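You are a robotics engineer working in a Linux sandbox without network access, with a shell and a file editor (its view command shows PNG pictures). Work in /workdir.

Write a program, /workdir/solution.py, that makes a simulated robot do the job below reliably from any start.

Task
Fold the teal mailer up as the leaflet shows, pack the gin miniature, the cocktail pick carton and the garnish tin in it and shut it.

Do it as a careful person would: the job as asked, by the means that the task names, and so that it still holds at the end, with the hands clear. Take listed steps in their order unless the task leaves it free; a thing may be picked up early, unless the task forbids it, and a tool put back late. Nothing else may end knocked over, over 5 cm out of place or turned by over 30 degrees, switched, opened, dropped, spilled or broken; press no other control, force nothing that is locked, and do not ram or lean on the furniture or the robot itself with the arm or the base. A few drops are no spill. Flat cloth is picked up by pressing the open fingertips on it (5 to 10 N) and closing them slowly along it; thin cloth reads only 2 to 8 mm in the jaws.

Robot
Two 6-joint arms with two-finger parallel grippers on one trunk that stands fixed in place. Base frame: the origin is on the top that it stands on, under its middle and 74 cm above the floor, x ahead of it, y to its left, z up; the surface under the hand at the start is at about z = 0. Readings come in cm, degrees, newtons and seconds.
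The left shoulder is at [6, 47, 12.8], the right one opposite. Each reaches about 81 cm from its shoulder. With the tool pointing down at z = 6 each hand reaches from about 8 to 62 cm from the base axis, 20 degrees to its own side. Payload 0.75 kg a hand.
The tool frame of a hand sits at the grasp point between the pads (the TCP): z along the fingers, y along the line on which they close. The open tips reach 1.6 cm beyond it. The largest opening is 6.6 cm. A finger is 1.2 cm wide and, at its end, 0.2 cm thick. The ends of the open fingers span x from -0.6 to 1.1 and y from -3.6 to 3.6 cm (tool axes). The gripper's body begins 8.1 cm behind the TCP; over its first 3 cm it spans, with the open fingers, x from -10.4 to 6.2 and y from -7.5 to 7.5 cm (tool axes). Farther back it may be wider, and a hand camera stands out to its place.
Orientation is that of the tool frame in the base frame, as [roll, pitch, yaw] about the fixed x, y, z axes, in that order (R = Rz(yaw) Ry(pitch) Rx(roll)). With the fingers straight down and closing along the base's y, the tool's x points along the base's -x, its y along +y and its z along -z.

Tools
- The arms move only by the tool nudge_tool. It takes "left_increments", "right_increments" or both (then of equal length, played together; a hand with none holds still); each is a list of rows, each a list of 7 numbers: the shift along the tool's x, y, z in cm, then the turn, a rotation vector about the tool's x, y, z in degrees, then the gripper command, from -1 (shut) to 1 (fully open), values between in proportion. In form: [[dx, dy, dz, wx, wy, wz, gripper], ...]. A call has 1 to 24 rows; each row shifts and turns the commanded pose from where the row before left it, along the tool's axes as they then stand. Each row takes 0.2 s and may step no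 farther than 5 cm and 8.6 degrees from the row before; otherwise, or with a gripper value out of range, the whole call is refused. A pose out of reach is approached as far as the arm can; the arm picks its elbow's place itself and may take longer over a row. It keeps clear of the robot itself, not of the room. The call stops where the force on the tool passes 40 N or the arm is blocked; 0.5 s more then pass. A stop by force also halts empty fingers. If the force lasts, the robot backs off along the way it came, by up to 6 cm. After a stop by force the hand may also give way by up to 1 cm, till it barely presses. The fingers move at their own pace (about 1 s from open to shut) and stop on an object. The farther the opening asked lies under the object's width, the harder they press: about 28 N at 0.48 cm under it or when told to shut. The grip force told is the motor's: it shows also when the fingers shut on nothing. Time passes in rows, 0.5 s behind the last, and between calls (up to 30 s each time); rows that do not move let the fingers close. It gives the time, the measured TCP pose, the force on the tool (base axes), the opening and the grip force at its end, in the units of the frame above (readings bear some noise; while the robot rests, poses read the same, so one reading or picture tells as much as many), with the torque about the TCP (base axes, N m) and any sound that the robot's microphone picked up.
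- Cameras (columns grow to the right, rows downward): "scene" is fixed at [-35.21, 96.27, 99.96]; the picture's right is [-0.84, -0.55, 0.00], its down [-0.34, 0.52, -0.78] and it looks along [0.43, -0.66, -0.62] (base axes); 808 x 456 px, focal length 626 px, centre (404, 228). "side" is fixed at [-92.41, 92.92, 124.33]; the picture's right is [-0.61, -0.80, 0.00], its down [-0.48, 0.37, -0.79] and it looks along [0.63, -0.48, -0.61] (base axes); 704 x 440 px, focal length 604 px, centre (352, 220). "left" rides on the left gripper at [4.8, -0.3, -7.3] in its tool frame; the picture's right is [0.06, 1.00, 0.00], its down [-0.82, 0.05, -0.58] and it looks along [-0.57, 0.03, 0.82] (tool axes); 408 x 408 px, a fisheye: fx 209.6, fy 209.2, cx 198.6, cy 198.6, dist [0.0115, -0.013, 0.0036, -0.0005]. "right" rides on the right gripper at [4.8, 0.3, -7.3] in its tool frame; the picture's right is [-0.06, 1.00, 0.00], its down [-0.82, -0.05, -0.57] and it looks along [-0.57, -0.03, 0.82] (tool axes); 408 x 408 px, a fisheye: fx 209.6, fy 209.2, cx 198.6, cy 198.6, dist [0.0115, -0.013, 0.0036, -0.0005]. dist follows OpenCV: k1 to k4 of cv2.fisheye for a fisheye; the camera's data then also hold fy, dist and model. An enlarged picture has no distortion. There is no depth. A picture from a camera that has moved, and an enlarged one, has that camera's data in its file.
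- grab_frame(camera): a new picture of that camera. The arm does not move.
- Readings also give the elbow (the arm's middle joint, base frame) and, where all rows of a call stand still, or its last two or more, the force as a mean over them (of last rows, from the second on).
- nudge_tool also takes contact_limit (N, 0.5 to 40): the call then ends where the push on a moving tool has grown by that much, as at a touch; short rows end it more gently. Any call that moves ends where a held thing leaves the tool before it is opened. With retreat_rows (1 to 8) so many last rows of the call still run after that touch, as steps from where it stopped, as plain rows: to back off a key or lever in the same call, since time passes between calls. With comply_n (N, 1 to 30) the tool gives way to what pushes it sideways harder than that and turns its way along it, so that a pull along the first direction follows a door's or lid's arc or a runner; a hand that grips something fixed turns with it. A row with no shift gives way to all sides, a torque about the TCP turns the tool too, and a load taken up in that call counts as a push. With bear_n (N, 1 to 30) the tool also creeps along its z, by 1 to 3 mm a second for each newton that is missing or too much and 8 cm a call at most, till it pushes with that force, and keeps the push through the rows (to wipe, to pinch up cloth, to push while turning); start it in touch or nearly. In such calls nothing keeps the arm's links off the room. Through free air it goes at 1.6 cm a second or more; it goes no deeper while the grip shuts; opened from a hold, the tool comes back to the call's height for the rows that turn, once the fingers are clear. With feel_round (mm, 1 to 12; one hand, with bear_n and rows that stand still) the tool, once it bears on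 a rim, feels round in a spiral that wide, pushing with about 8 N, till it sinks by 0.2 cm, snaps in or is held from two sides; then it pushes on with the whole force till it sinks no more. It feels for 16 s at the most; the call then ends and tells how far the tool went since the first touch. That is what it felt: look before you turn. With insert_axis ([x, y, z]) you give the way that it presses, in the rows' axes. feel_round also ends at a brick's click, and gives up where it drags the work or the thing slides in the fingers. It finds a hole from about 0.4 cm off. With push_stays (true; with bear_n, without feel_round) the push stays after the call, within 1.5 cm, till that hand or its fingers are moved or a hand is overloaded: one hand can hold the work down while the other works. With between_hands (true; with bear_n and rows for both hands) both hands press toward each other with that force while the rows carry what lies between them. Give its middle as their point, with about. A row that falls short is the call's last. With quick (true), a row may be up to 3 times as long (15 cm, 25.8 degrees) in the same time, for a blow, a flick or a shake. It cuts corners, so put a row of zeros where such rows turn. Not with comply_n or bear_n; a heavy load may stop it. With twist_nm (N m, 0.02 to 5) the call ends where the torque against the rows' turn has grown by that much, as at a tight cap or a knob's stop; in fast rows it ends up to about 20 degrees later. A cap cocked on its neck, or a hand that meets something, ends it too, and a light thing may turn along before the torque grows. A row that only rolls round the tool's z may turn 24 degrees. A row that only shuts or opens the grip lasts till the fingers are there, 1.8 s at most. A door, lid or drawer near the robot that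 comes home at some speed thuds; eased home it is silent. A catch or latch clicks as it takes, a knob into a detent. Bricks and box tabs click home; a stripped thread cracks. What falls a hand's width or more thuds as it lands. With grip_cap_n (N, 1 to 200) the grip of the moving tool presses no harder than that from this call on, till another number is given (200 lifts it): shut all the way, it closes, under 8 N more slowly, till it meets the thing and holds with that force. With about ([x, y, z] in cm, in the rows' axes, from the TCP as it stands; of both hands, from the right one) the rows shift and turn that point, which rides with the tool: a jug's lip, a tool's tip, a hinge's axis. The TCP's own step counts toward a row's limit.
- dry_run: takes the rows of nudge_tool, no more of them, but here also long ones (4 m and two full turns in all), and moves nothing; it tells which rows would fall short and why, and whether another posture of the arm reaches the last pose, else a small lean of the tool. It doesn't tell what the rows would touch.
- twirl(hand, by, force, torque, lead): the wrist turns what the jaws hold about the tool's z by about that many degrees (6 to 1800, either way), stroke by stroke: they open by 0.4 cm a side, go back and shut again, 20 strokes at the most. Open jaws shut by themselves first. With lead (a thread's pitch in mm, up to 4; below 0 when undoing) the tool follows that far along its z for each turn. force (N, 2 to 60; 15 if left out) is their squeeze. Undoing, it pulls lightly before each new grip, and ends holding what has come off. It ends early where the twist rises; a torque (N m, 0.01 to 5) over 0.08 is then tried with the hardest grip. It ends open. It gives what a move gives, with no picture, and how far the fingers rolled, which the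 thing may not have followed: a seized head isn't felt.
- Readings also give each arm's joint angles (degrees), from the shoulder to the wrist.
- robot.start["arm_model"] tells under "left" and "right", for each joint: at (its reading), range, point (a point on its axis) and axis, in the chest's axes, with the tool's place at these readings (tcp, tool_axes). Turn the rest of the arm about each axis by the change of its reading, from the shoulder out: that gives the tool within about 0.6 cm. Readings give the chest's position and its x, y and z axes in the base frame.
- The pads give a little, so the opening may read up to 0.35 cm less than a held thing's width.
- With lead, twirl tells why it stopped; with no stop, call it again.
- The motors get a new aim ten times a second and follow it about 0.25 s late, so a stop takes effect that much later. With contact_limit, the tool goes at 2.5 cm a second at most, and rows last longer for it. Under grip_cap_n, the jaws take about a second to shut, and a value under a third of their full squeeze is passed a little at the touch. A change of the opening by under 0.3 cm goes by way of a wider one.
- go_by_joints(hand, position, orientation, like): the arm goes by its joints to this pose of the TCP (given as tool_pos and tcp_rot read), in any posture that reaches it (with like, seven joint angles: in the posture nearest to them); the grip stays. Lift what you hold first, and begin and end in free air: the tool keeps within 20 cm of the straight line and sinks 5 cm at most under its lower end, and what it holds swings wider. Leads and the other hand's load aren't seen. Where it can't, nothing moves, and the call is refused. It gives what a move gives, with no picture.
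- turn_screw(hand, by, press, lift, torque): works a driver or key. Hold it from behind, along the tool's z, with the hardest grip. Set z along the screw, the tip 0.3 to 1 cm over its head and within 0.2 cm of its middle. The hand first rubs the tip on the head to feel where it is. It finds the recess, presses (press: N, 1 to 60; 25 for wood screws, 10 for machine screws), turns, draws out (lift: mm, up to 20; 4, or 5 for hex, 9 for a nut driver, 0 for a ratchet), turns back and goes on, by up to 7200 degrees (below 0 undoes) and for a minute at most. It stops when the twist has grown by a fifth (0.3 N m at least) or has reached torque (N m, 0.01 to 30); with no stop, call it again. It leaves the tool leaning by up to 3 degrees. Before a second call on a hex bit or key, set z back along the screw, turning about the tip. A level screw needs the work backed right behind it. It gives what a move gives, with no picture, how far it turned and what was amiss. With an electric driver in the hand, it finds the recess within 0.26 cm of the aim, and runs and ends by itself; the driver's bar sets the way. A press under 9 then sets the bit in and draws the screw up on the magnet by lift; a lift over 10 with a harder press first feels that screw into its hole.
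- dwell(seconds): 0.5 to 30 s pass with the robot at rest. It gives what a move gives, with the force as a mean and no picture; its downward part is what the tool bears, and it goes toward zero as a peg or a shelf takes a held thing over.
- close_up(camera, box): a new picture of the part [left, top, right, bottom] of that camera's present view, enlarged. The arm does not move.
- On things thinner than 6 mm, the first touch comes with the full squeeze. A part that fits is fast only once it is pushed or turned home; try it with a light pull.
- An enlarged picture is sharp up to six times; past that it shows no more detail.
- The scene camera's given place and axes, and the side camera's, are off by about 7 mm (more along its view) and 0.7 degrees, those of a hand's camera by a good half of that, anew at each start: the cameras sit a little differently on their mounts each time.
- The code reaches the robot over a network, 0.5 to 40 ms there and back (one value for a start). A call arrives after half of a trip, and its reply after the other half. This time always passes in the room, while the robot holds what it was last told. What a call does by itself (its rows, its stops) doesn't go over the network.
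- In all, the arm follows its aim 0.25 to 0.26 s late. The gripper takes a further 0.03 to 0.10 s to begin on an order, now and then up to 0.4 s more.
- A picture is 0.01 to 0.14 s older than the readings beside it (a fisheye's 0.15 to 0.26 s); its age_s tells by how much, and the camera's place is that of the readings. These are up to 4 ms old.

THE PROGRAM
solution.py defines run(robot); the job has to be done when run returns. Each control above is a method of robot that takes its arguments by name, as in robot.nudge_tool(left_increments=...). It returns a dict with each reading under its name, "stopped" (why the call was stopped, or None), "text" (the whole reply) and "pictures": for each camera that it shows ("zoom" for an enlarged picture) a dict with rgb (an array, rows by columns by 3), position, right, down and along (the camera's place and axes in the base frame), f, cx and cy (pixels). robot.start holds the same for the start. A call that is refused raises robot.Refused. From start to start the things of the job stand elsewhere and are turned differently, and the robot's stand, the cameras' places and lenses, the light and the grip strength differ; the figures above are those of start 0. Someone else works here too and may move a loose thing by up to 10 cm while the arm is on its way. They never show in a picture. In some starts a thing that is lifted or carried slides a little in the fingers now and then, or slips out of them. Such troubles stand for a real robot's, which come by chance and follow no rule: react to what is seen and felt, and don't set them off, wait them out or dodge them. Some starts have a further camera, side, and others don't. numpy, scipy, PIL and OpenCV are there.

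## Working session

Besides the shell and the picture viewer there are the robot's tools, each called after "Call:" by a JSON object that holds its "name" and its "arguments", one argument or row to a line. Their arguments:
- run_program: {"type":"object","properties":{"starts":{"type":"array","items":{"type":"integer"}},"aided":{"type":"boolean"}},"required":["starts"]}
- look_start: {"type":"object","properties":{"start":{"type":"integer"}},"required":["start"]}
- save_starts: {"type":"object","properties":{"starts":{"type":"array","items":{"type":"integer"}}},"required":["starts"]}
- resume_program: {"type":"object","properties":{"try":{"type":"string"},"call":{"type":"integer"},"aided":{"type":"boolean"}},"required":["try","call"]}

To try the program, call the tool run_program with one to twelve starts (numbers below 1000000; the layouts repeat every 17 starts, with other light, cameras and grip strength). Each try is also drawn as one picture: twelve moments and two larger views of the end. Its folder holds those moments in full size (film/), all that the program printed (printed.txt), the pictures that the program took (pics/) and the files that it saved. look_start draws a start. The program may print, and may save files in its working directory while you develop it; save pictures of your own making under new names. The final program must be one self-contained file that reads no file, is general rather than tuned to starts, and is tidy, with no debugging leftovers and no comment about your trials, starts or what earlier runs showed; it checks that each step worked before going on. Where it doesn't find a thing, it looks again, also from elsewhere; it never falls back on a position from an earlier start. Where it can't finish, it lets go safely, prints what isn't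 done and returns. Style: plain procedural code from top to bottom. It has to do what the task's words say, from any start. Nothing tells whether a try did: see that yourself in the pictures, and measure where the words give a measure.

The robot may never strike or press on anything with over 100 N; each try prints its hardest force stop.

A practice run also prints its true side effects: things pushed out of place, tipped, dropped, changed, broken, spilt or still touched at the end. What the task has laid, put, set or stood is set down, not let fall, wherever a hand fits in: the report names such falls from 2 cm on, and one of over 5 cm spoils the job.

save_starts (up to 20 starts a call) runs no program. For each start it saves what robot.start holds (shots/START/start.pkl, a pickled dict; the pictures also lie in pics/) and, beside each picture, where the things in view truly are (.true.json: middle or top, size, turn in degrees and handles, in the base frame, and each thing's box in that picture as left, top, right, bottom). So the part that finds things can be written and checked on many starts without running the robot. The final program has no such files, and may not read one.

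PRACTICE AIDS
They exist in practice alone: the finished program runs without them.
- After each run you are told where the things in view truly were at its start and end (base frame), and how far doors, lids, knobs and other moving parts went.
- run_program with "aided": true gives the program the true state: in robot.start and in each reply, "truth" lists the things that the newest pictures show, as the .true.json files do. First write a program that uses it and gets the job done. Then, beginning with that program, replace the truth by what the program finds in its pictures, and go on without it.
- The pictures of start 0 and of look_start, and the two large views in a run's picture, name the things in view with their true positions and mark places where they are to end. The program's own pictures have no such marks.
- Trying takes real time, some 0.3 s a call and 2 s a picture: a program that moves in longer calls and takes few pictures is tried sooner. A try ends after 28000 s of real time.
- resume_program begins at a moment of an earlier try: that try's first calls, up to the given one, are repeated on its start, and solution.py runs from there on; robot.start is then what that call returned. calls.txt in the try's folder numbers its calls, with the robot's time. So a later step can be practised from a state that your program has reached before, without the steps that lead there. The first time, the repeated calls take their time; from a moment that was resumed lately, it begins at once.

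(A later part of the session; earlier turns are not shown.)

```bash
cd /workdir; cat src/e_fold.py
```

```text
# ---------------------------------------------------------------- holding and shifting the mailer

def side_of(h):
    return 1 if hand_on(1) == h else -1


def pressing(u, v, azimuth, e, s, height=0.0, force=0.0):
    """The waypoint for shut fingers from side s, height above the card at (u, v), pressing with force."""
    return tip_at((u, v, 0.11 + 0.52 * cos(e) + height), astride(toward(s, azimuth), e), force=(0, 0, -force))


def bear_down(h, force):
    go(h, (*S.aim[h][:3], -0.7 * force * Z), rows=3)
    for _ in range(3):
        missing = force + 4 - S.r[h + "_ft_force"][2]
        if missing > 2:
            go(h, (*S.aim[h][:3], S.aim[h][3] - Z * min(missing, 7)), rows=2)


def hold_down(h, u, v, postures, force=15, card=None):
    """Press the card onto the table at (u, v), in the first easy one of the postures (azimuth, lean)."""
    s = side_of(h)
    posture, flip = choose(h, lambda o: [pressing(u, v, *o, s, 4), pressing(u, v, *o, s)], postures, card=card)
    travel(h, pressing(u, v, *posture, s, 4), flip)
    go(h, pressing(u, v, *posture, s, 0.4))
    settle(h, tries=1)
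    go(h, pressing(u, v, *posture, s), rows=3)
    bear_down(h, force)


def let_go(*hands, up=5):
    play({h: line(S.aim[h], shifted(S.aim[h], Z * 0.2), rows=2) + [shifted(S.aim[h], Z * up * k) for k in (0.3, 1)]
          for h in hands})


def slide_mailer(goal, force=7):
    """Press on the flat card with both hands and slide the mailer to the goal."""
    start, turn = S.box, wrap(goal[2] - S.box[2])
    n = int(max(np.linalg.norm((goal - start)[:2]) / 0.8, abs(turn) / 3, 4))
    places = [start + A(*(goal - start)[:2], turn) * i / n for i in range(n + 1)]

    def path(h, option):
        u, v, azimuth, e = option
        s, out = side_of(h), []
        for i, S.box in enumerate(places):
            out.append(pressing(u * s, v, azimuth + s * turn * (i / n - 0.5), e, s, 0, force))
        S.box = start
        return out

    paths = {}
    for h in HANDS:
        options = [(u, v, a, e) for u, v in ((17, 0), (17, 3), (11.5, 0), (11.5, 3), (6.5, 3))
                   for a in (0, -25, 25, -50, 50) for e in (65, 55, 78)]
        path_h = path(h, choose(h, lambda o: path(h, o)[::max(1, n // 3)], options)[0])
        travel(h, shifted(path_h[0], Z * 4))
        paths[h] = path_h[:1] + [(*b[:3], b[3] + 0.7 * force * unit(b[0] - a[0])) for a, b in zip(path_h, path_h[1:])]
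    play({h: line(S.aim[h], shifted(paths[h][0], Z * 0.4)) for h in HANDS})
    play({h: line(S.aim[h], paths[h][0], rows=2) + paths[h] for h in HANDS})
    S.box = places[-1]
    let_go(*HANDS)


# ---------------------------------------------------------------- folding

def swept(*changes):
    """Points on the card in its present shape and in each of the changed ones."""
    return np.concatenate([card_points({**S.angle, **change}) for change in ({},) + changes])


def arc(hinge, d, a, r):
    """The point r from a crease on a panel that lay behind it, looking along d, and is turned up by a."""
    return A(*hinge, 0.05) - d * r * cos(a) + Z * r * sin(a)


def some(path, n=5):
    return [path[i] for i in np.linspace(0, len(path) - 1, n).astype(int)]


def approach(h, make, options, flips=(0,), after=None):
    """Choose a posture for the path make(option), go to its start and look at the mailer from there."""
    for _ in range(3):
        option, flip = choose(h, lambda o: some(make(o)), options, flips, card=card_points({**S.angle, **(after or {})}))
        travel(h, make(option)[0], flip)
        look(h)
        if np.linalg.norm(make(option)[0][0] - S.aim[h][0]) < 1.8:
            return option
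    raise GiveUp("the mailer does not stay in its place")


def place_blank(h, goal):
    for _ in range(6):
        off = A(*(goal - S.box)[:2], wrap(goal[2] - S.box[2]))
        if np.abs(off / (0.6, 2.5, 2.5)).max() < 1:
            return
        slide_mailer(S.box + 1.08 * off)
        travel(h, (at_box(6 * side_of(h), 0, 17), Rz(-65 * SIDE[h]) @ DOWN, OPEN, NO_FORCE))
        look(h, first=24, shift=3)
        print('slid', S.box, angles()) #D
    raise GiveUp("the flat mailer does not slide into place")


def overhang(h):
    """The blank's place with the front wall's edge out over the table's, within the reach of the hand h."""
    return A(S.edge - 8.5, SIDE[h] * max(3, 1.4 * (S.edge - 35)), 90)


def lift_front_edge(h):
    """Hook the flat front wall's edge with the lower open finger and bend the wall up far enough to stay off the table."""
    place_blank(h, overhang(h))
    park(h)
    s = side_of(h)
    u = 3 * s

    def path(posture):
        R, sx = lean(Y, *posture), posture[1]

        def at(a, r, z=0.0, force=NO_FORCE):
            return tip_at(arc((u, -5.35), Y, a, r) + Z * z, R, OPEN, sx, force)

        return ([at(0, 5.8, 5), at(0, 5.8, 0.45), at(0, 5.8, 0.1), at(0, 5.8, -0.1), at(0, 5.8, -0.1, -4 * Z)]
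                + [at(0, 5.8 - 0.5 * k, -0.1, 13 * k * Y - (4 + 7 * k * k) * Z) for k in (0.3, 0.6, 0.8, 1, 1)]
                + [at(a, 5.3, 0, np.interp(a, [20, 50], [13, 6]) * (Y * cos(a / 2) - Z * sin(a / 2)))
                   for a in (6, 13, 21, 30, 39, 47, 52, 52)]
                + [at(52, 5.3), at(45, 7), at(50, 10)])

    hold_down(other(h), u - 1.5 * s, 4, [(a, e) for a in (-45, -30, -15) for e in (50, 58)], 17)
    posture = approach(h, path, [(e, sx) for e in (60, 67, 74, 81) for sx in (s, -s)])
    go(h, path(posture)[1])
    settle(h)
    play({h: path(posture)[2:]})
    let_go(other(h))


def push_front_over(h):
    """Card springs back by nearly half, so the wall is laid far over the floor and held there for a while."""
    def path(posture):
        R, sx = lean(Y, *posture), posture[1]
        steps = [(45, 10), (20, 7.2), (6, 6.4), (8, 5.2), (14, 4.6)] + [(a, 4.3) for a in np.linspace(22, 162, 17)]
        return [tip_at(arc((5 * s, -5.35), Y, a, r), R, OPEN, sx, -5 * Z * (a > 150)) for a, r in steps]

    if not S.angle["front"]:
        lift_front_edge(h)
    s = side_of(h)
    hold_down(other(h), -6 * s, 2.5, [(a, e) for e in (50, 58) for a in (0, -15, 15, -30)],
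              card=swept(*[{"front": a} for a in (60, 90, 120, 157)]))
    posture = approach(h, path, [(e, sx) for e in (66, 73, 80) for sx in (-s, s)])
    play({h: path(posture)})
    show('over',HANDS) #D
    call("dwell", seconds=8)
    play({h: path(posture)[-3:11:-1] + path(posture)[:1]})
    let_go(other(h))


def rolled_up(h, roll, pivot, p, R):
    """A box-frame place and orientation once the mailer is tilted by roll about the line pivot cm out on the side of h."""
    s = side_of(h)
    turn, pivot = rv(Y * s * roll), A(pivot * s, 0, 0)
    return pivot + turn @ (p - pivot), turn @ R


def wall_grip(h, gap=0.0, roll=0.0, pivot=8.55, u=None):
    """The waypoint for fingers astride the front wall, u from its middle, the mailer rolled up on the far side."""
    s, u = side_of(h), (5.0 if S.tray else 4.0) if u is None else u
    return tip_at(*rolled_up(h, roll, pivot, A(s * u, -5.35, 3.5 if S.tray else 3.0), astride(toward(s), 56)), gap)


def pinches_card(h):
    print('  gap', S.r[h + "_finger_gap"]) #D
    return S.r[h + "_finger_gap"] > 0.065


def take_front_wall(h, u=None):
    approach(h, lambda _: [shifted(wall_grip(h, 3, u=u), Z * 5)], [None])
    go(h, shifted(wall_grip(h, 3, u=u), Z * 4), wall_grip(h, 3, u=u))
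    settle(h, tries=1)
    grip(h, 0)
    if not pinches_card(h):
        raise GiveUp("the front wall was missed")
    S.angle["front"] = 90


def carry(h, goal, u=None):
    """Slide the mailer to the goal by the front wall that the hand holds."""
    start, turn, path = S.box, wrap(goal[2] - S.box[2]), []
    n = int(max(np.linalg.norm((goal - start)[:2]) / 1.5, abs(turn) / 4, 2))
    for k in np.arange(1, n + 1) / n:
        S.box = start + A(*(goal - start)[:2], turn) * k
        path.append(shifted(wall_grip(h, u=u), Z * 0.3 * (k < 1)))
    play({h: path})


def hold_wall(h):
    """Have the hand h hold the mailer down by its front wall, at the working place."""
    if S.holder != h:
        release_wall()
        take_front_wall(h)
        if np.abs((S.box - S.work) / (0.8, 1.5, 3)).max() > 1:
            carry(h, S.work)
        bear_down(h, 12)
        S.holder = h


def release_wall():
    h, S.holder = S.holder, None
    if h:
        release(h)


def release(h, gap=3.0, back=5.0):
    """Stop pressing, open the fingers and draw them straight back."""
    if S.aim[h][3].any():
        go(h, shifted(S.aim[h], 0), rows=2)
    grip(h, gap)
    go(h, shifted(S.aim[h], -back * S.aim[h][1][:, 2]))


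def wing_grip(h, back, lid, wing, roll, gap, out=0.0, force=NO_FORCE):
    """The waypoint for fingers that reach over the lid wing on the hand's side toward its crease, or stand out cm off."""
    s = side_of(h)
    R, t = frames({"back": back, "lid": lid, ("wing", s): wing})["wing", s]
    p = R @ A(s * 9.9, 17, HALF_CARD) + t + s * out * X
    return tip_at(*rolled_up(other(h), roll, 19.67, p, R @ lean(toward(s), 0, -SIDE[h])), gap, force=force)


def fold_back(h):
    """The other hand lifts the blank by the front wall, so that this one can take a lid wing and lead the back wall
    over by it. The wall is held on the lifted side, where the blank's weight does not twist it in the fingers."""
    g, u, tilt = other(h), -3.5, 11.0
    back, lid = S.angle.get("back", 0), S.angle.get("lid", 0)
    keys = np.array([(0, 0, 15, tilt, 0), (18, 20, 20, 0, 0), (40, 20, 15, 0, 0), (95, -18, 0, 0, 1)] if back < 20 else
                    [(back, lid, 10, 0, 0), (95, -18, 0, 0, 1)])
    take_front_wall(g, u)
    carry(g, S.lifting if back < 20 else S.work, u)
    play({g: [wall_grip(g, 0, roll, 19.67, u) for roll in np.linspace(0, keys[0, 3], 6)]})
    travel(h, wing_grip(h, *keys[0, :4], OPEN, 6), 1)
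    settle(h)
    snap(h); print('  wing', truth().get(('right' if side_of(h)>0 else 'left')+' lid wing',{}).get('centre'), angles()) #D
    go(h, wing_grip(h, *keys[0, :4], OPEN), step=1.5)
    settle(h, tries=1)
    grip(h, 0)
    show('gripped',HANDS) #D
    if not pinches_card(h):
        raise GiveUp("the lid wing was missed")
    start, paths = S.box, {h: [], g: []}
    for back in np.r_[np.linspace(2, 18, 8), np.linspace(23, 95, 16)]:
        if back > keys[0, 0]:
            back, lid, wing, roll, way = (np.interp(back, keys[:, 0], k) for k in keys.T)
            S.box = start + (S.work - start) * way
            paths[h].append(wing_grip(h, back, lid, wing, roll, 0))
            paths[g].append(wall_grip(g, 0, roll, 19.67, u))
    if play(paths, holding=True):
        raise GiveUp("the lid wing slipped from the fingers")
    bear_down(g, 12)
    poses = np.linspace((95, -18, 0), (164, -86, 0), 13)
    play({h: [wing_grip(h, *angles, 0, 0, force=-Z * np.interp(angles[0], [120, 164], [0, 8])) for angles in poses]})
    bear_down(h, 20)
    call("dwell", seconds=15)
    show('held',[h]) #D
    play({h: [wing_grip(h, *angles, 0, 0) for angles in np.linspace(poses[-1], (108, -42, 0), 12)]})
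    release(h)
    release(g)


def round_ear(s, end, a, r, z):
    """The place for a finger that pushes the front (end -1) or back (1) ear to the angle a, r from its crease."""
    return A(s * 8.33, end * 5.35, z) + r * A(s * cos(a), -end * sin(a), 0) + 0.5 * A(s * sin(a), end * cos(a), 0)


def fold_front_ear(h):
    """Sweep the ear round with one finger and pinch it against the wall, so that it springs back to square."""
    hold_wall(other(h))
    s = side_of(h)
    R = astride(toward(s), 56)

    def at(a, r=3.4, z=2.4, gap=OPEN):
        return tip_at(round_ear(s, -1, a, r, z), R, gap, 1 if R[1, 1] > 0 else -1)

    start = max(min(S.angle["front ear", s], 40) - 40, -100)
    approach(h, lambda _: [at(start, 4, 8)], [None])
    play({h: [at(start, 4, 5), at(start, 4)] + [at(a) for a in np.linspace(start + 12, 135, 18)]})
    play({h: [tip_at((4.6 * s, -5.75 + gap / 2, 2.2), R, gap) for gap in (4.5, 3.5, 2.5)]
          + [tip_at((4.6 * s, -5.0, 2.2), R, 1.1)] * 4})
    call("dwell", seconds=1.5)
    play({h: [at(a, gap=gap) for a, gap in ((160, 2.5), (145, 4), (130, 5), (115, 6), (100, 6), (85, 6))] + [at(80, z=7)]})


def fold_back_ear(h):
    """Sweep the ear round with one fingertip until it lies nearly against the wall. A low push spares the wall's fold."""
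    hold_wall(other(h))
    s = side_of(h)

    def path(posture):
        e, last = posture

        def at(a, r=3.9, back=0.0):
            R = astride(toward(s, np.interp(a, [30, 140], [-5, last])), e)
            gap = np.interp(a, [-20, 40], [5, 2.6])
            return tip_at(round_ear(s, 1, a, r, 1.0) - back * R[:, 2], R, gap, 1 if R[1, 1] > 0 else -1)

        a = min(S.angle["back ear", s], 0) - 18
        return ([at(a, 4.4, 8), at(a, 4.4, 4), at(a, 4.4)] + [at(b) for b in np.linspace(a + 10, 162, 20)]
                + [at(b) for b in (155, 145, 130, 115, 100, 85)] + [at(75, 4, 2), at(70, 4, 7)])

    posture = approach(h, path, [(e, last) for e in (57, 62) for last in (60, 50)])
    play({h: path(posture)[:23]})
    call("dwell", seconds=5)
    play({h: path(posture)[23:]})
    S.angle.update(back=86, lid=-56)


def flap_path(h, sx, stops):
    """Waypoints from rows (which finger: 1 outer, -1 inner; its tip's u and z; lean; opening) for the side flap."""
    s = side_of(h)
    return [tip_at((s * u, 0, z), lean(toward(s), e, sx), gap, finger * sx) for finger, u, z, e, gap in stops]


def raise_side(h):
    """Tilt the mailer, put the lower finger under the side flap and bend the flap up and over."""
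    s, g = side_of(h), other(h)
    pivot = 8.55 if S.angle.get(("outer", -s), 0) > 20 else 15
    hold_wall(g)

    def path(posture):
        e, sx = posture
        return flap_path(h, sx, [(1, 22.5, 6, e, OPEN), (1, 21.5, 1.5, e, OPEN), (1, 18.3, 1.5, e, OPEN)]
                         + [(1, 8.58 + 9.3 * cos(a), 9.3 * sin(a), e, OPEN) for a in np.arange(15, 91, 7.5)]
                         + [(1, 8.3 + 3.7 * cos(a), 5.6 + 3.7 * sin(a), e, OPEN) for a in np.arange(100, 171, 10)])

    posture = approach(h, path, [(e, sx) for e in (58, 64, 70) for sx in (s, -s)])
    play({g: [wall_grip(g, 0, roll, pivot) for roll in (0, 3, 6, 9)]})
    play({h: path(posture)[:3]})
    play({g: [wall_grip(g, 0, roll, pivot) for roll in (6, 3, 0)], h: path(posture)[3:6]})
    bear_down(g, 12)
    play({h: path(posture)[6:]})
    show('over') #D
    call("dwell", seconds=2)
    play({h: flap_path(h, posture[1], [(1, u, z, posture[0], OPEN) for u, z in ((6, 8.5), (9, 10), (13, 11), (17, 11), (20, 11))])})


def roll_inner_wall(h):
    """The outer finger stands the outer wall up while the inner one turns the inner wall down and pinches it home."""
    hold_wall(other(h))
    s = side_of(h)

    def path(posture):
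        e, sx = posture
        return flap_path(h, sx, [(-1, 16, 12, e, 4.6), (-1, 16, 7.8, e, 4.6), (-1, 12, 7.8, e, 4.6), (-1, 9.5, 8.3, e, 4.6),
                                 (-1, 7.2, 8.4, e, 4.8), (-1, 5.2, 7.3, e, 5.0), (-1, 4.6, 5.9, 70, 5.1), (-1, 4.4, 4.6, 78, 5.0),
                                 (-1, 4.6, 3.2, 85, 4.7), (-1, 5.1, 2.0, 90, 4.1), (-1, 5.8, 1.2, 90, 3.4), (-1, 6.4, 0.9, 90, 2.8),
                                 (-1, 7.2, 0.9, 90, 1.8), (-1, 7.9, 0.9, 90, 0.9), (-1, 8.4, 0.9, 90, 0), (-1, 8.4, 0.9, 90, 0)])

    posture = approach(h, path, [(e, sx) for e in (62, 68) for sx in (s, -s)], after=side_wall(s, 90, 90, 90))
    stops = path(posture)
    for part in (stops[:8], stops[8:]):
        go(h, *part, rows=2)
    side('rolled',s,h) #D
    release(h, 2.5)


def side_wall(s, outer, top, inner):
    return {("outer", s): outer, ("top", s): top, ("inner", s): inner}


def click_tabs(h):
    """Press on the inner edge of the side wall's top until both tabs have clicked into the floor. Where they stand
    beside their slots, pinch the double wall together once more."""
    s = side_of(h)
    if S.angle["outer", s] < 90:
        roll_inner_wall(h)
        S.angle.update(side_wall(s, 90, 90, 90))

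    def at(z, force=0.0):
        return tip_at((8.2 * s, 0, z), astride(toward(s), 99), 0, force=(0, 0, -force))

    def pinch(sx):
        return flap_path(h, sx, [(-1, 6.8, 8, 90, 3), (-1, 6.8, 1.3, 90, 3), (-1, 8.4, 1.2, 90, 0), (-1, 8.4, 1.2, 90, 0)])

    for again in range(3):
        if again:
            stops = pinch(approach(h, pinch, (s, -s)))
            go(h, stops[1])
            go(h, *stops[2:], rows=4)
            release(h, 2.5, 7)
        approach(h, lambda _: [at(9)], [None])
        go(h, at(6))
        settle(h)
        for force in (0, 5, 10, 15):
            if S.clicks < 2:
                go(h, at(5.5, force), rows=2)
        side('pressed',s,h) #D
        let_go(h)
        if S.clicks >= 2:
            return
```

```bash
cd /workdir; cat src/d_things.py src/f_pack.py
```

```text
# ---------------------------------------------------------------- finding the things to pack
# A thing's place is (x, y, heading of its long axis); the bottle's heading is toward its cap.

GIN, CARTON, TIN = "gin miniature", "cocktail pick carton", "garnish tin"
WIDTH = {GIN: 4.6, CARTON: 4.0, TIN: 5.4}
HEIGHT = {GIN: 2.0, CARTON: 1.7, TIN: 1.8}
OUTLINE = {GIN: np.array([(-4.55, 2.1), (-4.55, -2.1), (-4.3, -2.3), (1.3, -2.3), (2.2, -1.7), (2.7, -0.7), (2.7, 0.7),
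                          (2.2, 1.7), (1.3, 2.3), (-4.3, 2.3)]),
           CARTON: np.array([(-4.5, 2.0), (-4.5, -2.0), (4.5, -2.0), (4.5, 2.0)]),
           TIN: np.array([(2.7 * cos(a), 2.7 * sin(a)) for a in range(0, 360, 15)])}
HEADINGS = {GIN: range(0, 360, 12), CARTON: range(0, 180, 12), TIN: (0,)}


def thing_points(name, place):
    """Points round a thing's upper edge."""
    return edge_samples(OUTLINE[name], 2)[0] @ Rz(place[2]).T + A(*place[:2], HEIGHT[name])


def colours(c):
    """A picture's pixels sorted by colour; the wood of the table tells the colour of the light."""
    if "colours" not in c:
        hue, saturation, value = cv2.cvtColor(c["rgb"].astype(np.float32) / 255, cv2.COLOR_RGB2HSV).transpose(2, 0, 1)
        hue = np.where(hue > 300, hue - 360, hue)
        vivid = (saturation > 0.25) & (saturation * value > 0.06)
        wood = vivid & (hue > 18) & (hue < 42) & (value > 0.3)
        h, s, v = (np.median(k[wood]) for k in (hue, saturation, value)) if wood.sum() > 1500 else (30, 0.45, 0.7)
        yellow = (hue > h + 11) | (hue > h - 4) & (saturation > s + 0.27)
        c["colours"] = {GIN: vivid & (hue > 75) & (hue < 160), CARTON: vivid & (hue > -30) & (hue < 14),
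                        TIN: vivid & yellow & (hue < 115) & (saturation > 0.3), "vivid": vivid & (hue < 205),
                        "white": (saturation < 0.62 * s) & (value > 0.5 * v) & ((hue > h + 4) | (saturation < 0.12)),
                        "wood": vivid & (np.abs(hue - h) < 9) & (saturation > 0.6 * s) & (value > 0.55 * v),
                        "teal": vivid & (hue > 160) & (hue < 205)}
    return c["colours"]


def likeness(c, name):
    """1 where a picture has the thing's colour, a little less on white (labels, glare), -1 on other colours."""
    kind = colours(c)
    return np.where(kind[name], 1, np.where(kind["white"], 0.7, -1.0 * kind["vivid"])).astype(np.float32)


def thing_mask(c, at, name, R, t):
    """The pixels that a thing with the pose R, t covers."""
    P = edge_samples(OUTLINE[name], 0.8)[0]
    P = np.r_[P, np.c_[OUTLINE[name], OUTLINE[name][:, 0]]] * [1, 1, 0]
    px = project(c, at, np.r_[P + 0.1 * Z, P + Z * (HEIGHT[name] - 0.1)] @ R.T + t)
    mask = np.zeros(c["rgb"].shape[:2], np.uint8)
    cv2.fillConvexPoly(mask, cv2.convexHull(np.round(8 * (px - 0.5)).astype(np.int32)), 1, shift=3)
    return mask


def fit_thing(c, at, name, placed, steps):
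    """The numbers x for which the thing at placed(x) covers its colour best, and how well it then fits (up to 1)."""
    like = likeness(c, name)
    soft = cv2.GaussianBlur(like, (0, 0), 1.5)

    def gain(x):
        return cv2.mean(soft, mask := thing_mask(c, at, name, *placed(x)))[0] * cv2.countNonZero(mask)

    x = np.zeros(len(steps))
    best = gain(x)
    for scale in (1, 0.5, 0.25, 0.12, 0.06):
        for _ in range(8):
            score, y = max(((gain(x + d), x + d) for d in np.r_[np.diag(steps), -np.diag(steps)] * scale if d.any()),
                           key=lambda trial: trial[0])
            if score <= best:
                break
            best, x = score, y
    mask = thing_mask(c, at, name, *placed(x))
    if cv2.countNonZero(mask) < 100:
        return x, 0.0
    n = 2 * int(np.sqrt(mask.sum()) / 6) + 5
    ring = cv2.dilate(mask, np.ones((n, n), np.uint8)) > cv2.dilate(mask, np.ones((3, 3), np.uint8))
    core, kind = cv2.erode(mask, np.ones((3, 3), np.uint8)) > 0, colours(c)
    share = min(kind[name][core].mean(), kind["white"][core].mean()) if name == GIN else kind[name][core].mean() + 0.1
    return x, (like[core].mean() - max(0, like[ring].mean() + 0.4)) * min(1, 6 * share)


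def spot_thing(c, name, centre=(20, 0), within=66, z=0.0):
    """How well (up to 1), and where, a thing that rests at the height z fits a picture best."""
    top, own, white = (from_above(c, np.float32(image), centre, within + 7, z + 0.6 * HEIGHT[name]).astype(np.float32)
                       for image in (likeness(c, name), colours(c)[name], colours(c)["white"]))
    n, trials = int(7 / GRID), []
    own, white = (cv2.blur(image, (11, 11))[n:-n, n:-n] for image in (own, white))
    bonus = 2 * np.minimum(np.minimum(own, white if name == GIN else 1), 0.25)
    for heading in HEADINGS[name]:
        shape = np.zeros((2 * n + 1, 2 * n + 1), np.uint8)
        corners = (OUTLINE[name] @ Rz(heading)[:2, :2].T / GRID + n)[:, ::-1]
        cv2.fillPoly(shape, [np.round(8 * corners).astype(np.int32)], 1, shift=3)
        ring = cv2.dilate(shape, np.ones((9, 9), np.uint8)) - cv2.dilate(shape, np.ones((3, 3), np.uint8))
        match = cv2.matchTemplate(top, np.float32(shape / shape.sum() - 0.5 * ring / ring.sum()), cv2.TM_CCORR)
        _, score, _, (j, i) = cv2.minMaxLoc(match + bonus)
        trials.append((score, A(centre[0] - within + i * GRID, centre[1] - within + j * GRID, heading)))
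    place = max(trials, key=lambda trial: trial[0])[1]
    best = (-9, place)
    for start in [place, place + [0, 0, 180]][:1 + (name == GIN)]:
        x, quality = fit_thing(c, c["at"], name, lambda x: (Rz(start[2] + x[2]), A(*(start + x)[:2], z)),
                               A(0.8, 0.8, 8 * (name != TIN)))
        best = max(best, (quality, start + x), key=lambda trial: trial[0])
    return best


# ---------------------------------------------------------------- handling the things

GRIP_AT = {GIN: -0.7, CARTON: 0.0, TIN: 0.0}
FLOOR = 2 * HALF_CARD


def hand_for(place):
    return "left" if place[1] > 0 else "right"


def find_things(names):
    """Look for things all over the table, from other places too if they are not seen at once."""
    for where in LOOKOUTS:
        for h in HANDS:
            travel(h, lookout(h, *where))
        views = [snap(camera) for camera in (*HANDS, *S.fixed_cameras)]
        for name in list(names):
            quality, place = max((spot_thing(c, name) for c in views), key=lambda m: m[0])
            print('found', name[:3], round(quality, 2), place, truth().get(name, {}).get('centre')) #D
            if quality > 0.55:
                S.place[name], names = place, [n for n in names if n != name]
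        if not names:
            return
    raise GiveUp("the %s was not found" % names[0])


def over_thing(name, place, turn, z, gap):
    """The waypoint for upright fingers on both sides of a thing whose underside is at the height z."""
    R = Rz(place[2] + turn) @ DOWN
    return A(*place[:2], z + 0.4) + Rz(place[2]) @ X * GRIP_AT[name] - R @ TIP, R, gap, NO_FORCE


def look_at(name, h):
    """Bring a thing's place up to date from above it. Returns how far that has changed, or None if it is not there."""
    old = S.place[name]
    quality, new = spot_thing(snap(h), name, old, 14)
    print(' ', name[:3], round(quality, 2), new, truth().get(name, {}).get('centre')) #D
    if quality < 0.45:
        return None
    turn = {GIN: wrap(new[2] - old[2]), CARTON: wrap(2 * (new[2] - old[2])) / 2, TIN: 0}[name]
    S.place[name] = A(*new[:2], old[2] + turn)
    return np.linalg.norm((new - old)[:2]) + abs(turn) / 12


def lower(h, w):
    """Go down gently to w. Returns how far above it the hand has come to rest."""
    go(h, w, step=0.5, contact_limit=16)
    return (pose(h)[0] - w[0])[2]


def holds(name, h):
    return abs(S.r[h + "_finger_gap"] - WIDTH[name] + 0.15) < 0.5


def packed_at(place):
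    return S.tray and (np.abs(in_box(A(*place[:2], 0))[:2]) < (7.5, 4.5)).all()


def free_places(name, clear):
    """Places on a thing's side of the table for which clear(its outline) holds, the nearest first."""
    old = S.place[name]
    h = hand_for(old)
    others = np.concatenate([thing_points(n, place) for n, place in S.place.items() if n != name])
    spots = [A(x, y * SIDE[h], old[2] + d) for x in np.arange(2, min(S.edge, 40) - 5.5, 2) for y in range(22, 58, 2)
             for d in ((0,) if name == TIN else (0, 30, -30, 60, -60))]
    return [p for p in sorted(spots, key=lambda p: np.linalg.norm((p - old) * [1, 1, 0.07]))
            if clear(thing_points(name, p) + [0.5, -1.2 * SIDE[h], 0]) and np.linalg.norm((p - shoulder(h))[:2]) > 19.5
            and cdist(thing_points(name, p), others).min() > 3 and cdist([[*p[:2], 2]], others).min() > 5.5]


def draw_out(name, h):
    """Press on a thing that lies too near the arm's base to be gripped from above, and slide it out."""
    card = swept()
    goal = free_places(name, lambda P: cdist(P[:, :2], np.r_[card[:, :2], [S.box[:2]]]).min() > 2)[0]
    R = astride(unit((shoulder(h) - A(*S.place[name][:2], 0)) * [1, 1, 0]), 66) @ Rz(180)

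    def at(place, z, force=NO_FORCE):
        return A(*place[:2], HEIGHT[name] + 0.25 + z) - R @ TIP, R, 0, force

    travel(h, (*at(S.place[name], 7)[:2], OPEN, NO_FORCE))
    play({h: [S.aim[h]]})
    if look_at(name, h) is not None:
        start = S.place[name]
        go(h, at(start, 3), at(start, 0.5), rows=4)
        settle(h, tries=1)
        go(h, at(start, 0, -6 * Z), rows=3)
        go(h, at(goal, 0, 3 * unit((goal - start) * [1, 1, 0]) - 6 * Z), step=0.8)
        let_go(h)
        S.place[name] = A(*goal[:2], start[2])
        show('drawn out',[h]) #D


def pick(name):
    """Take a thing and lift it a little. Returns the hand and its turn against the thing's heading."""
    for _ in range(8):
        h = hand_for(S.place[name])
        if np.linalg.norm((S.place[name] - shoulder(h))[:2]) < 18:
            draw_out(name, h)
        gap = WIDTH[name] + 1.2 if packed_at(S.place[name]) else OPEN

        def over(z, turn):
            return over_thing(name, S.place[name], turn, z, gap)

        turns = sorted(range(0, 360, 30 if name == TIN else 180), key=lambda t: abs(wrap(S.place[name][2] + t + 45 * SIDE[h])))
        turn = choose(h, lambda t: [over(0, t), over(8, t)], turns)[0]
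        travel(h, over(8, turn))
        play({h: [S.aim[h]]})
        change = look_at(name, h)
        if change is None:
            find_things([name])
        elif change < 4 and np.linalg.norm((S.place[name] - shoulder(h))[:2]) > 17.5:
            go(h, over(2.8, turn))
            settle(h)
            change = look_at(name, h)
            if change is not None and change < 1:
                go(h, over(2.3, turn))
                if lower(h, over(0, turn)) < 0.7:
                    grip(h, 0)
                    if holds(name, h) and not go(h, shifted(S.aim[h], Z * 1.3), holding=True) and holds(name, h):
                        return h, turn
                    grip(h, gap)
                show('missed',[h]) #D
            go(h, shifted(S.aim[h], Z * 6))
    raise GiveUp("the %s could not be picked up" % name)


def carry_thing(name, h, w):
    """Carry the held thing to w, close above the table unless something lies on the way. Returns whether it is still held."""
    a, b = (ik(h, *end[:2], read_joints(h)) for end in (S.aim[h], w))
    path = [(*fk(h, q), 0, NO_FORCE) for q in joint_line(h, a, b)]
    others = [thing_points(n, place)[:, :2] for n, place in S.place.items() if n != name and not packed_at(place)]
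    z = 3.3 if others and cdist([p[:2] for p, *_ in path], np.concatenate(others)).min() < 6.5 else 1.3
    level = [shifted(step, Z * (z + 0.4 + TIP[2] - step[0][2])) for step in [S.aim[h]] + path]
    return not go(h, *level, w, step=4, turn=8, holding=True) and holds(name, h)


def drop_off(h, name):
    grip(h, WIDTH[name] + 0.6)
    go(h, shifted(S.aim[h], Z * 8), step=2)
    grip(h, OPEN)


def set_aside(name, clear):
    """Move a thing to the nearest free place for which clear(its outline) holds."""
    for _ in range(4):
        h, turn = pick(name)
        spot = choose(h, lambda p: [over_thing(name, p, turn, z, OPEN) for z in (0, 8)], free_places(name, clear)[:40])[0]
        held = carry_thing(name, h, over_thing(name, spot, turn, 1.3, 0))
        if held:
            lower(h, over_thing(name, spot, turn, -0.1, 0))
            S.place[name] = spot
        drop_off(h, name)
        if look_at(name, h) is None:
            find_things([name])
        if clear(thing_points(name, S.place[name])):
            return
    raise GiveUp("the %s could not be moved out of the way" % name)


def slip_in_hand(c, name, h, place, z):
    """How far the held thing lies from where the grip should have it (base frame), from the hand's picture."""
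    (p, R), (q, Q) = pose(h), S.aim[h][:2]
    turn = R @ Q.T
    origin, axes = p + turn @ (A(*place[:2], z) - q), turn @ Rz(place[2])
    x, quality = fit_thing(c, c["at"], name, lambda x: (axes @ rv(Y * x[2]), origin + R[:, 0] * x[0] + Z * x[1]), A(0.5, 0.3, 4))
    print('  slip', x, round(quality, 2)) #D
    return Q[:, 0] * x[0] * (quality > 0.3)


def put_in(name, h, turn, u, z):
    """Set the held thing down in the tray, u from its middle, on what is z high. Returns whether that worked."""
    s = side_of(h)

    def spot(u):
        return A(*at_box(u, 0.25, 0)[:2], S.box[2] - 90 - turn)

    def over(u, z, slip=0.0):
        return shifted(over_thing(name, spot(u), turn, z, 0), -slip)

    if not carry_thing(name, h, over(21 * s, 2.0)) or go(h, over(15 * s, 6.8), over(u, 6.8), holding=True):
        return False
    for _ in range(3):
        settle(h)
        meant = spot(u)
        c = locate(h)[0]
        if not holds(name, h):
            return False
        slip = slip_in_hand(c, name, h, meant, 6.8)
        go(h, over(u, 5.8, slip))
        settle(h)
        if lower(h, over(u, z - 0.1, slip)) < 1.1:
            break
        show('blocked', [h]) #D
        go(h, over(u, 6.8), step=1.5)
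    else:
        raise GiveUp("the %s does not go into the tray" % name)
    drop_off(h, name)
    quality, S.place[name] = spot_thing(locate(h)[0], name, spot(u), 6, z)
    print('packed', name[:3], round(quality, 2), in_box(A(*S.place[name][:2], 0)), truth().get(name, {}).get('foot_top_z')) #D
    return quality > 0.3 and np.linalg.norm((S.place[name] - spot(u))[:2]) < 1.3


def pack(name, u, z):
    for _ in range(4):
        h, turn = pick(name)
        packed = put_in(name, h, turn, u, z)
        travel(h, lookout(h))
        if packed:
            return
        find_things([name])
    raise GiveUp("the %s could not be packed" % name)
```

```bash
cd /workdir; cat src/g_lid.py src/h_run.py src/dbg.py dev/full.py dev/mk.py dev/sum.sh
```

```text
# ---------------------------------------------------------------- shutting the lid

def on_lid(h, u, n, gap, finger=0, v=17.0, lean=28, panel="lid"):
    """The waypoint for fingers that come from the side astride the lid, u from its middle and n off its inner face.
    Finger 1 is the one on the inner side."""
    s = side_of(h)
    R, t = frames(S.angle)[panel]
    return tip_at(R @ A(s * u, v, HALF_CARD + n) + t, R @ tool(A(-s * cos(lean), -sin(lean), 0), s * Z), gap, finger * s)


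def lead(h, where, **angles):
    """Bring the named creases to new angles, the hand following where()."""
    path, start = [], dict(S.angle)
    for k in np.linspace(0, 1, 16)[1:]:
        S.angle.update({name: start.get(name, 0) + k * (a - start.get(name, 0)) for name, a in angles.items()})
        path.append(where())
    play({h: path})


def fold_wing(h):
    """Sweep the wing round with one finger and pinch it toward the lid, so that it springs back to square."""
    def at(a, gap=OPEN, r=3.3):
        return on_lid(h, 7.7 + r * cos(a) + 0.3 * sin(a), r * sin(a) - 0.3 * cos(a), gap, 1)

    play({h: route(S.aim[h], [on_lid(h, 15, -2.6, OPEN, 1), at(-45)]) + [at(a) for a in np.linspace(-30, 130, 16)]})
    play({h: [at(132, 5), at(135, 3.6), at(140, 2.8), at(150, 2.1)] + [on_lid(h, 4.7, 0.5, 1.3)] * 3})
    show('pinched') #D
    call("dwell", seconds=2)
    play({h: [at(a, gap) for a, gap in ((150, 2.3), (138, 3.2), (125, 4), (110, 4.5), (95, 4.5), (80, 4.5))]
          + [on_lid(h, u, 3.3, 4.5, 1) for u in (11, 14)]})
    S.angle["wing", side_of(h)] = 93


def lid_grip(h):
    """Waypoints before and on the lid: over the flat wing, or past the folded wing onto the corner."""
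    if S.angle["wing", side_of(h)] < 30:
        return on_lid(h, 15, 0, 5), on_lid(h, 6, 0, 5)
    return on_lid(h, 12, 0, 2.4, v=24.6), on_lid(h, 5, 0, 2.4, v=20.4)


def take_lid(h):
    go(h, *lid_grip(h), step=2)
    grip(h, 0)
    if not pinches_card(h):
        raise GiveUp("the lid was missed")


def leave_lid(h):
    grip(h, lid_grip(h)[0][2])
    go(h, lid_grip(h)[0])


def fold_wings(first):
    """Each hand in turn holds the lid while the other folds a wing."""
    todo = [h for h in (first, other(first)) if S.angle["wing", side_of(h)] < 80]
    g = other(todo[0])
    if np.abs((S.box - S.work) / (1.2, 2.5, 5)).max() > 1:
        hold_wall(g)
    release_wall()
    travel(g, lid_grip(g)[0], 1)
    take_lid(g)
    lead(g, lambda: shifted(lid_grip(g)[1], 0, 0), lid=-5)
    travel(todo[0], on_lid(todo[0], 16, -2.6, OPEN, 1), 1)
    for h in todo:
        fold_wing(h)
        show('wing',[h]) #D
        if h != todo[-1]:
            take_lid(h)
            leave_lid(g)
            g = h
    go(h, shifted(S.aim[h], A(0, 6 * SIDE[h], 6)))
    leave_lid(g)


def bend_tuck(a):
    """Roll the tuck flap over so far that it springs back to a little short of square and will press on the front wall."""
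    def on_tuck(gap=0.0, out=0.0):
        return on_lid(a, 2.5 + out * cos(55), 0, gap, v=23.9 + out * sin(55), lean=55, panel="tuck")

    hold_wall(other(a))
    travel(a, on_tuck(5, 5.5))
    look(a, learn=LID_PARTS[:2])
    go(a, on_tuck(5, 5.5), on_tuck(5))
    settle(a, tries=1)
    grip(a, 0)
    if not pinches_card(a):
        raise GiveUp("the tuck flap was missed")
    lead(a, on_tuck, lid=-38, tuck=128)
    show('rolled',[a]) #D
    call("dwell", seconds=2)
    lead(a, on_tuck, lid=22, tuck=70)
    show('forward',[a]) #D
    lead(a, on_tuck, lid=2)
    grip(a, 3)
    go(a, on_tuck(3, 5.5))
    release_wall()


def astride_tuck(h, lid, tuck, r=3.0, off=0.0, off_lid=0.0):
    """The waypoint for one fingertip outside the tuck flap, r from its crease, and the other outside the lid."""
    s, angles = side_of(h), {**S.angle, "lid": lid, "tuck": tuck}
    front = on_panel("tuck", 0, 21.2 + r, -0.25 - off, angles)
    rear = on_panel("lid", 0, 18.2, -0.35 - off_lid, angles)
    y = unit(rear - front)
    R = tool(-s * X * cos(56) - np.cross(X, y) * sin(56), -s * y)
    return tip_at(rear, R, min(OPEN, np.linalg.norm(rear - front)), -s)


def close_lid(b):
    """Hand b stands behind the back wall while the other leads the tuck flap down inside the front wall."""
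    a, s = other(b), side_of(b)

    def behind(posture, back=0.0):
        R = lean(toward(s, posture[0]), *posture[1:])
        return tip_at(A(0, 6.1, 3.7) - back * unit(R[:, 2] - 0.5 * Y), R, 0)

    lid, tuck = S.angle["lid"], S.angle["tuck"]
    travel(a, shifted(astride_tuck(a, lid + 15, tuck, 3, 1.5), Rz(S.box[2]) @ A(0, 4, 3)))
    look(a, learn=LID_PARTS[:2])
    lid, tuck = S.angle["lid"], S.angle["tuck"]
    go(a, shifted(astride_tuck(a, lid + 15, tuck, 3, 1.5), Rz(S.box[2]) @ A(0, 3, 1.3)),
       *[astride_tuck(a, k, tuck, 3, 0.7) for k in (25, 40)], step=1)
    S.angle["lid"], S.box = 37, A(*at_box(0, -0.6, 0)[:2], S.box[2])
    look(a, learn=LID_PARTS[:2])
    show('leaning',[a]) #D
    posture, flip = choose(b, lambda o: [behind(o, 5), behind(o)],
                           [(az, e, sx) for az in (-30, -40) for e in (35, 42) for sx in (s, -s)])
    travel(b, behind(posture, 5), flip)
    go(b, behind(posture), step=0.7)
    look(a, learn=LID_PARTS[:2])
    show('stop',[b]) #D
    for k in ((42, tuck, 3.5), (44, 85, 3.5), (46, 100, 3.5), (50, 114, 3.4)):
        go(a, astride_tuck(a, *k), step=1)
        show(str(np.round(k[:2]))) #D
    play({a:[S.aim[a]]}); snap(a) #D
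    for k in ((58, 113, 3.3), (64, 112, 3.2), (71, 109, 2.8), (77, 104, 2.0), (82, 99, 1.4), (87, 60, 2.5, 1), (94.5, 45, 2.5, 1)):
        go(a, astride_tuck(a, *k), step=1)
        show(str(np.round(k[:2]))) #D
    bear_down(a, 8)
    show('pressed',[a]) #D
    call("dwell", seconds=3)
    go(b, behind(posture, 5))
    let_go(a)
    S.angle.update(lid=95, tuck=85)
    park(a)


# ---------------------------------------------------------------- the job

def survey():
    find_blank()
    views = calibrate_arms()
    S.edge, seen = table_edge(views)
    S.work, S.lifting = A(min(26, S.edge - 6.5), 0, 90), A(32, 0, 90)
    print('edge', S.edge, seen, S.box, list(S.fixed)) #D
    find_things([GIN, CARTON, TIN])


def keeps_clear(goal):
    """A test of whether an outline is out of the way of the blank, as it slides to the goal, and of the folding."""
    outline = np.concatenate([P[::3] for P, _ in EDGES.values()] + list(SURFACES.values()))
    there = np.linspace(S.box, S.box + A(*(goal - S.box)[:2], wrap(goal[2] - S.box[2])), 8)
    places = np.r_[there, np.linspace(goal, S.lifting, 3)]
    card = np.concatenate([outline @ Rz(yaw).T + A(x, y, 0) for x, y, yaw in places])[:, :2]
    return lambda P: cdist(P[:, :2], card).min() > 1.2 and (np.abs(P[:, 1]) > np.where(P[:, 0] > 16, 24.5, 18)).all()


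def clear_the_way():
    """Choose the hand that is to lift the front wall, and move what would be in the way."""
    def in_the_way(h):
        clear = keeps_clear(overhang(h))
        return [name for name, place in S.place.items() if not clear(thing_points(name, place))]

    a = min(HANDS, key=lambda h: 20 * len(in_the_way(h)) + abs(overhang(h)[1] - S.box[1]))
    print('lifter', a, overhang(a), in_the_way(a)) #D
    for name in sorted(in_the_way(a), key=lambda name: -abs(S.place[name][1])):
        set_aside(name, keeps_clear(overhang(a)))
        park(*HANDS)
    return a


def back_off():
    """Let go of the card with both hands, take them out of the way, and look where the mailer is."""
    S.holder = None
    for h in HANDS:
        if S.aim[h][0][2] < 25:
            try:
                release(h, max(3.0, S.aim[h][2]), 6)
            except GiveUp:
                pass
    park(*HANDS)
    locate(*HANDS, first=18, shift=2)


def persist(what, step, h, shapes, clicks=0, tries=4):
    """Repeat a step until the mailer has the first of the shapes; the others are what a failed try may leave."""
    for _ in range(tries):
        print('STEP', what, h, S.n) #D
        try:
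            step(h)
        except GiveUp:
            why() #D
            back_off()
        if check_shape(h, shapes) and S.clicks >= clicks:
            return
        back_off()
    raise GiveUp(what + " could not be folded")


def both(name, angle):
    return {(name, 1): angle, (name, -1): angle}


def fold_tray(a):
    b = other(a)
    persist("the front wall", lift_front_edge, a, [{"front": 22}, {"front": 0}], tries=8)
    persist("the front wall", push_front_over, a,
            [{"front": 96, **both("front ear", -43)}] + [{"front": k, **both("front ear", 0)} for k in (65, 45, 22, 0)])
    persist("the back wall", fold_back, a, [{"back": 95, "lid": -48, **both("back ear", -47)}]
            + [{"back": k, "lid": lid, **both("back ear", 0)} for k in (0, 25, 45, 65) for lid in (0, -25)[:1 + (k > 0)]])
    for h in (a, b):
        for name, step in (("back ear", fold_back_ear), ("front ear", fold_front_ear)):
            persist("a " + name, step, h, [{(name, side_of(h)): k} for k in (96, 55, 25, -10, -45, -80)])
    for h in (b, a):
        s, S.clicks = side_of(h), 0
        raised, flat = side_wall(s, 48, 30, 5), side_wall(s, 0, 0, 0)
        rolled = [side_wall(s, 90, 90, 90), raised, side_wall(s, 46, 50, 62)]
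        persist("an outer side wall", raise_side, h, [raised, flat])
        persist("an inner side wall", roll_inner_wall, h, rolled)
        persist("a side wall's tabs", click_tabs, h, rolled, clicks=2)
    release_wall()
    S.tray = True
    S.angle.update({**both("front ear", 90), **both("back ear", 90), **both("wing", -2), "tuck": -2})
    park(a, b)


def pack_all():
    s = side_of(hand_for(S.place[GIN]))
    pack(GIN, 2.8 * s, FLOOR)
    pack(CARTON, -3.0 * s, FLOOR)
    pack(TIN, -2.8 * s, FLOOR + HEIGHT[CARTON])
    show('PACKED') #D


def shut_lid(a, b):
    inspect(b, learn=LID_PARTS[:1])
    persist("the lid's wings", fold_wings, a, [{"lid": lid, ("wing", 1): right, ("wing", -1): left}
                                               for lid in (-22, -54) for right in (93, -2) for left in (93, -2)])
    persist("the tuck flap", bend_tuck, a, [{"lid": 2, "tuck": 72}]
            + [{"lid": lid, "tuck": tuck} for lid in (2, -22) for tuck in (35, -2)])
    persist("the lid", close_lid, b, [{"lid": 95, "tuck": 85}] + [{"lid": lid, "tuck": 72} for lid in (75, 55, 40, 25, 10)])
    park(a, b)
    show('END') #D


# ---------------- dev helpers
import pickle, time, builtins
def print(*a):
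    if globals().get('MOCK'): builtins.print(*a)
    else: builtins.print(*a,file=(f:=open('log.txt','a'))); f.close()
np.set_printoptions(precision=2, suppress=True, linewidth=200)
SHORT={'front wall':'F','back wall':'B','lid':'L','tuck flap':'T'}
for _a in('left','right'):
    for _b,_c in(('front ear','fe'),('back ear','be'),('outer wall','o'),('wall top','t'),('inner wall','i'),('lid wing','w')): SHORT[_a+' '+_b]=_a[0]+_c
_call=call
STATES={}; SEEN=set()
def state(): return pickle.dumps({k:v for k,v in vars(S).items() if not k.startswith('__') and k not in('robot','r','views')})
LOG=[]
def call(name,**k):
    if getattr(S,'n',0): LOG.append((S.n,{h:(ik(h,*S.sent[h],read_joints(h)),read_joints(h),A(*S.r[h+'_ft_force'],*S.r[h+'_moment'])) for h in HANDS}))
    STATES[getattr(S,'n',0)]=state()
    r=_call(name,**k); S.n=getattr(S,'n',0)+1
    if r.get('stopped'): print('  STOP',S.n,r['stopped'][11:85])
    x=[l for l in r.get('text','').split('\n') if l.strip() and not l.startswith(('clock','left_','right_','stops so far','chest ','left joints','right joints')) and l!=r.get('stopped')]
    if x and name not in('grab_frame','close_up') and not (len(x)==1 and x[0] in SEEN): print('  ',S.n,' / '.join(x)[:420])
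    SEEN.update(l for l in x if 'heard' not in l)
    return r
def truth(): return {t['name'].replace('teal mailer ',''):t for t in S.r.get('truth',[]) or []}
def tbox():
    t=truth()['teal mailer']; return A(*t['centre'][:2],t['yaw'])
def angles(all=False):
    T=truth()
    s=' '.join(f'{SHORT[n]}={T[n]["now"]:.0f}' for n in SHORT if n in T and (all or abs(T[n]['now'])>0.6) and (not getattr(S,'tray',0) or SHORT[n] in('B','L','T','lw','rw')))
    m=T.get('teal mailer')
    return s+(f' M{m["centre"]}y{m["yaw"]:.0f}t{m["tilt"]}' if m else '')
def show(tag,hs=()):
    s=f'{tag} #{S.n} t={S.r["clock"]:.0f}'
    for h in hs:
        p,R=pose(h); s+=f' |{h[0]} {in_box(p+R@TIP)} e{Rz(S.box[2]).T@(p-S.aim[h][0])} F{np.round(Rz(S.box[2]).T@S.r[h+"_ft_force"]).astype(int)} g{S.r[h+"_finger_gap"]:.1f}'
    print(s,angles())
def zoom(cam,P,half):
    c=S.lens[cam]; x,y=project(c,camera_pose(c),P); s=c['f']*half/np.linalg.norm(P-c['position'])
    hh,w=c['shape'][:2]
    return call('close_up',camera=cam,box=[max(0,int(x-s)),max(0,int(y-s)),min(w,int(x+s)),min(hh,int(y+s))])
def dump():
    STATES[S.n]=state(); pickle.dump(STATES,open('states.pkl','wb')); pickle.dump(LOG,open('log.pkl','wb'))
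def dev_begin(robot):
    begin(robot); S.n=0
    S.lens={k:{**{a:b for a,b in c.items() if a!='rgb'},'shape':c['rgb'].shape} for k,c in robot.start['pictures'].items()}
def dev_resume(robot,blob):
    import base64,zlib
    for k,v in pickle.loads(zlib.decompress(base64.b64decode(blob))).items(): setattr(S,k,v)
    S.robot=robot; S.r=dict(robot.start); S.clicks=0
    if not hasattr(S,'tray'): S.tray=False; S.place={}
def run(robot):
    try:
        if BLOB: dev_resume(robot,BLOB)
        else: dev_begin(robot)
        main()
    except Exception:
        import traceback,sys; print(traceback.format_exc()[-700:]); builtins.print(repr(sys.exc_info()[1])[:100],[f.name for f in traceback.extract_tb(sys.exc_info()[2])][2:])
    dump()
def tipshow(tag,h,finger=0):
    p,R=pose(h); M=Rz(S.box[2]).T; a=S.aim[h]
    print(tag,f'#{S.n}',in_box(p+R@(TIP+Y*finger*S.r[h+"_finger_gap"]/2)),'e',M@(p-a[0]),'F',np.round(M@S.r[h+"_ft_force"]).astype(int),angles().split(' M')[0])

def expect(**k):
    if globals().get('MOCK'): return
    T={SHORT[n]:t['now'] for n,t in truth().items() if n in SHORT}
    for n,(a,b) in k.items():
        if n in T and not a<=T[n]<=b: raise GiveUp(f'expect {n}={T[n]}')
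_choose=choose
def parts(h,q,gap,card):
    P,r=balls(h,q,gap); Q,s=balls(other(h),read_joints(other(h))+S.offset[other(h)],S.aim[other(h)][2])
    D=cdist(P,Q)-r[:,None]-s; C=cdist(P[8:],card).min(1)-r[8:]
    return f'post {(np.linalg.norm(P[:,:2],axis=1)-r).min()-POST_RADIUS-1:.1f} arm {D.min()-1:.1f}{tuple(map(int,np.unravel_index(D.argmin(),D.shape)))} table {(P[8:,2]-r[8:]).min():.1f} card {C.min():.1f}({C.argmin()+8})'
def choose(h,make,options,flips=(0,),enough=15,card=None):
    try: return _choose(h,make,options,flips,enough,card)
    except GiveUp:
        cp=card_points() if card is None else card
        for o in options[:4]:
            for f in flips:
                ws=make(o); i=int(np.argmin([ease(h,[w],f,cp) for w in ws])); q=ik(h,*ws[i][:2],flip=f)
                print('why',o,f,i,None if q is None else (q.round().tolist(),parts(h,q,ws[i][2],cp)))
        raise

DATA=[]
def keep(c,tag):
    DATA.append((tag,{k:v for k,v in c.items() if k not in('teal','found')},truth(),{h:pose(h) for h in HANDS},S.box.copy(),dict(S.angle))); pickle.dump(DATA,open('data.pkl','wb'))

_snap=snap
def snap(camera):
    import inspect as I
    c=_snap(camera)
    if not globals().get('MOCK'):
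        DATA.append((f'{S.n} {camera} '+'<'.join(f.function for f in I.stack(0)[1:6] if f.function not in('<listcomp>','<genexpr>','locate','look','main','run')),dict(c),truth(),{h:pose(h) for h in HANDS},getattr(S,'box',np.zeros(3)).copy(),dict(S.angle)))
    return c
_dump=dump
def dump(): _dump(); pickle.dump(DATA,open('data.pkl','wb'))

def side(tag,s,h=None):
    T=truth(); k='right' if s>0 else 'left'
    a=[T.get(k+' '+n,{}).get('now') for n in('outer wall','wall top','inner wall','front ear','back ear')]
    x=''
    if h: p,R=pose(h); x=f'{in_box(p+R@TIP)} F{np.round(Rz(S.box[2]).T@S.r[h+"_ft_force"]).astype(int)} g{S.r[h+"_finger_gap"]}'
    print(tag,f'#{S.n}',a,T.get('front wall',{}).get('now'),T.get('back wall',{}).get('now'),x,S.clicks)
def why():
    import traceback,sys; print('  FAILED',S.n,sys.exc_info()[1],[f'{f.name}:{f.lineno}' for f in traceback.extract_tb(sys.exc_info()[2])][1:5],angles())
def main():
    survey()
    fold_tray(clear_the_way())
    pack_all()
    shut_lid('left','right')
#!/usr/bin/env python3
import sys,glob,pickle,base64,zlib,py_compile
src=''.join(open(f).read() for f in sorted(glob.glob('/workdir/src/?_*.py')))+open('/workdir/src/dbg.py').read()
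open('/workdir/dev/L.py','w').write(src)
blob=None
if len(sys.argv)>2:
    St=pickle.load(open(f'/workdir/runs/{sys.argv[2]}/states.pkl','rb')); n=int(sys.argv[3]) if len(sys.argv)>3 else max(St)
    blob=base64.b64encode(zlib.compress(St[n])).decode(); print('resume at',n)
open('/workdir/solution.py','w').write(src+f'BLOB={blob!r}\n'+open(sys.argv[1]).read())
py_compile.compile('/workdir/solution.py',doraise=True)
#!/bin/bash
# sum.sh run-prefix : failures and failed checks
for d in /workdir/runs/$1*; do echo "== $(basename $d): $(grep -c STEP $d/log.txt) steps; $(tail -1 $d/log.txt | cut -c1-100)"; grep -E "FAILED|check \{|search|missed|blocked|meet" $d/log.txt | sed -E 's/\{[^}]*\}/{..}/' | cut -c1-${W:-170} | head -${N:-10}; done
```

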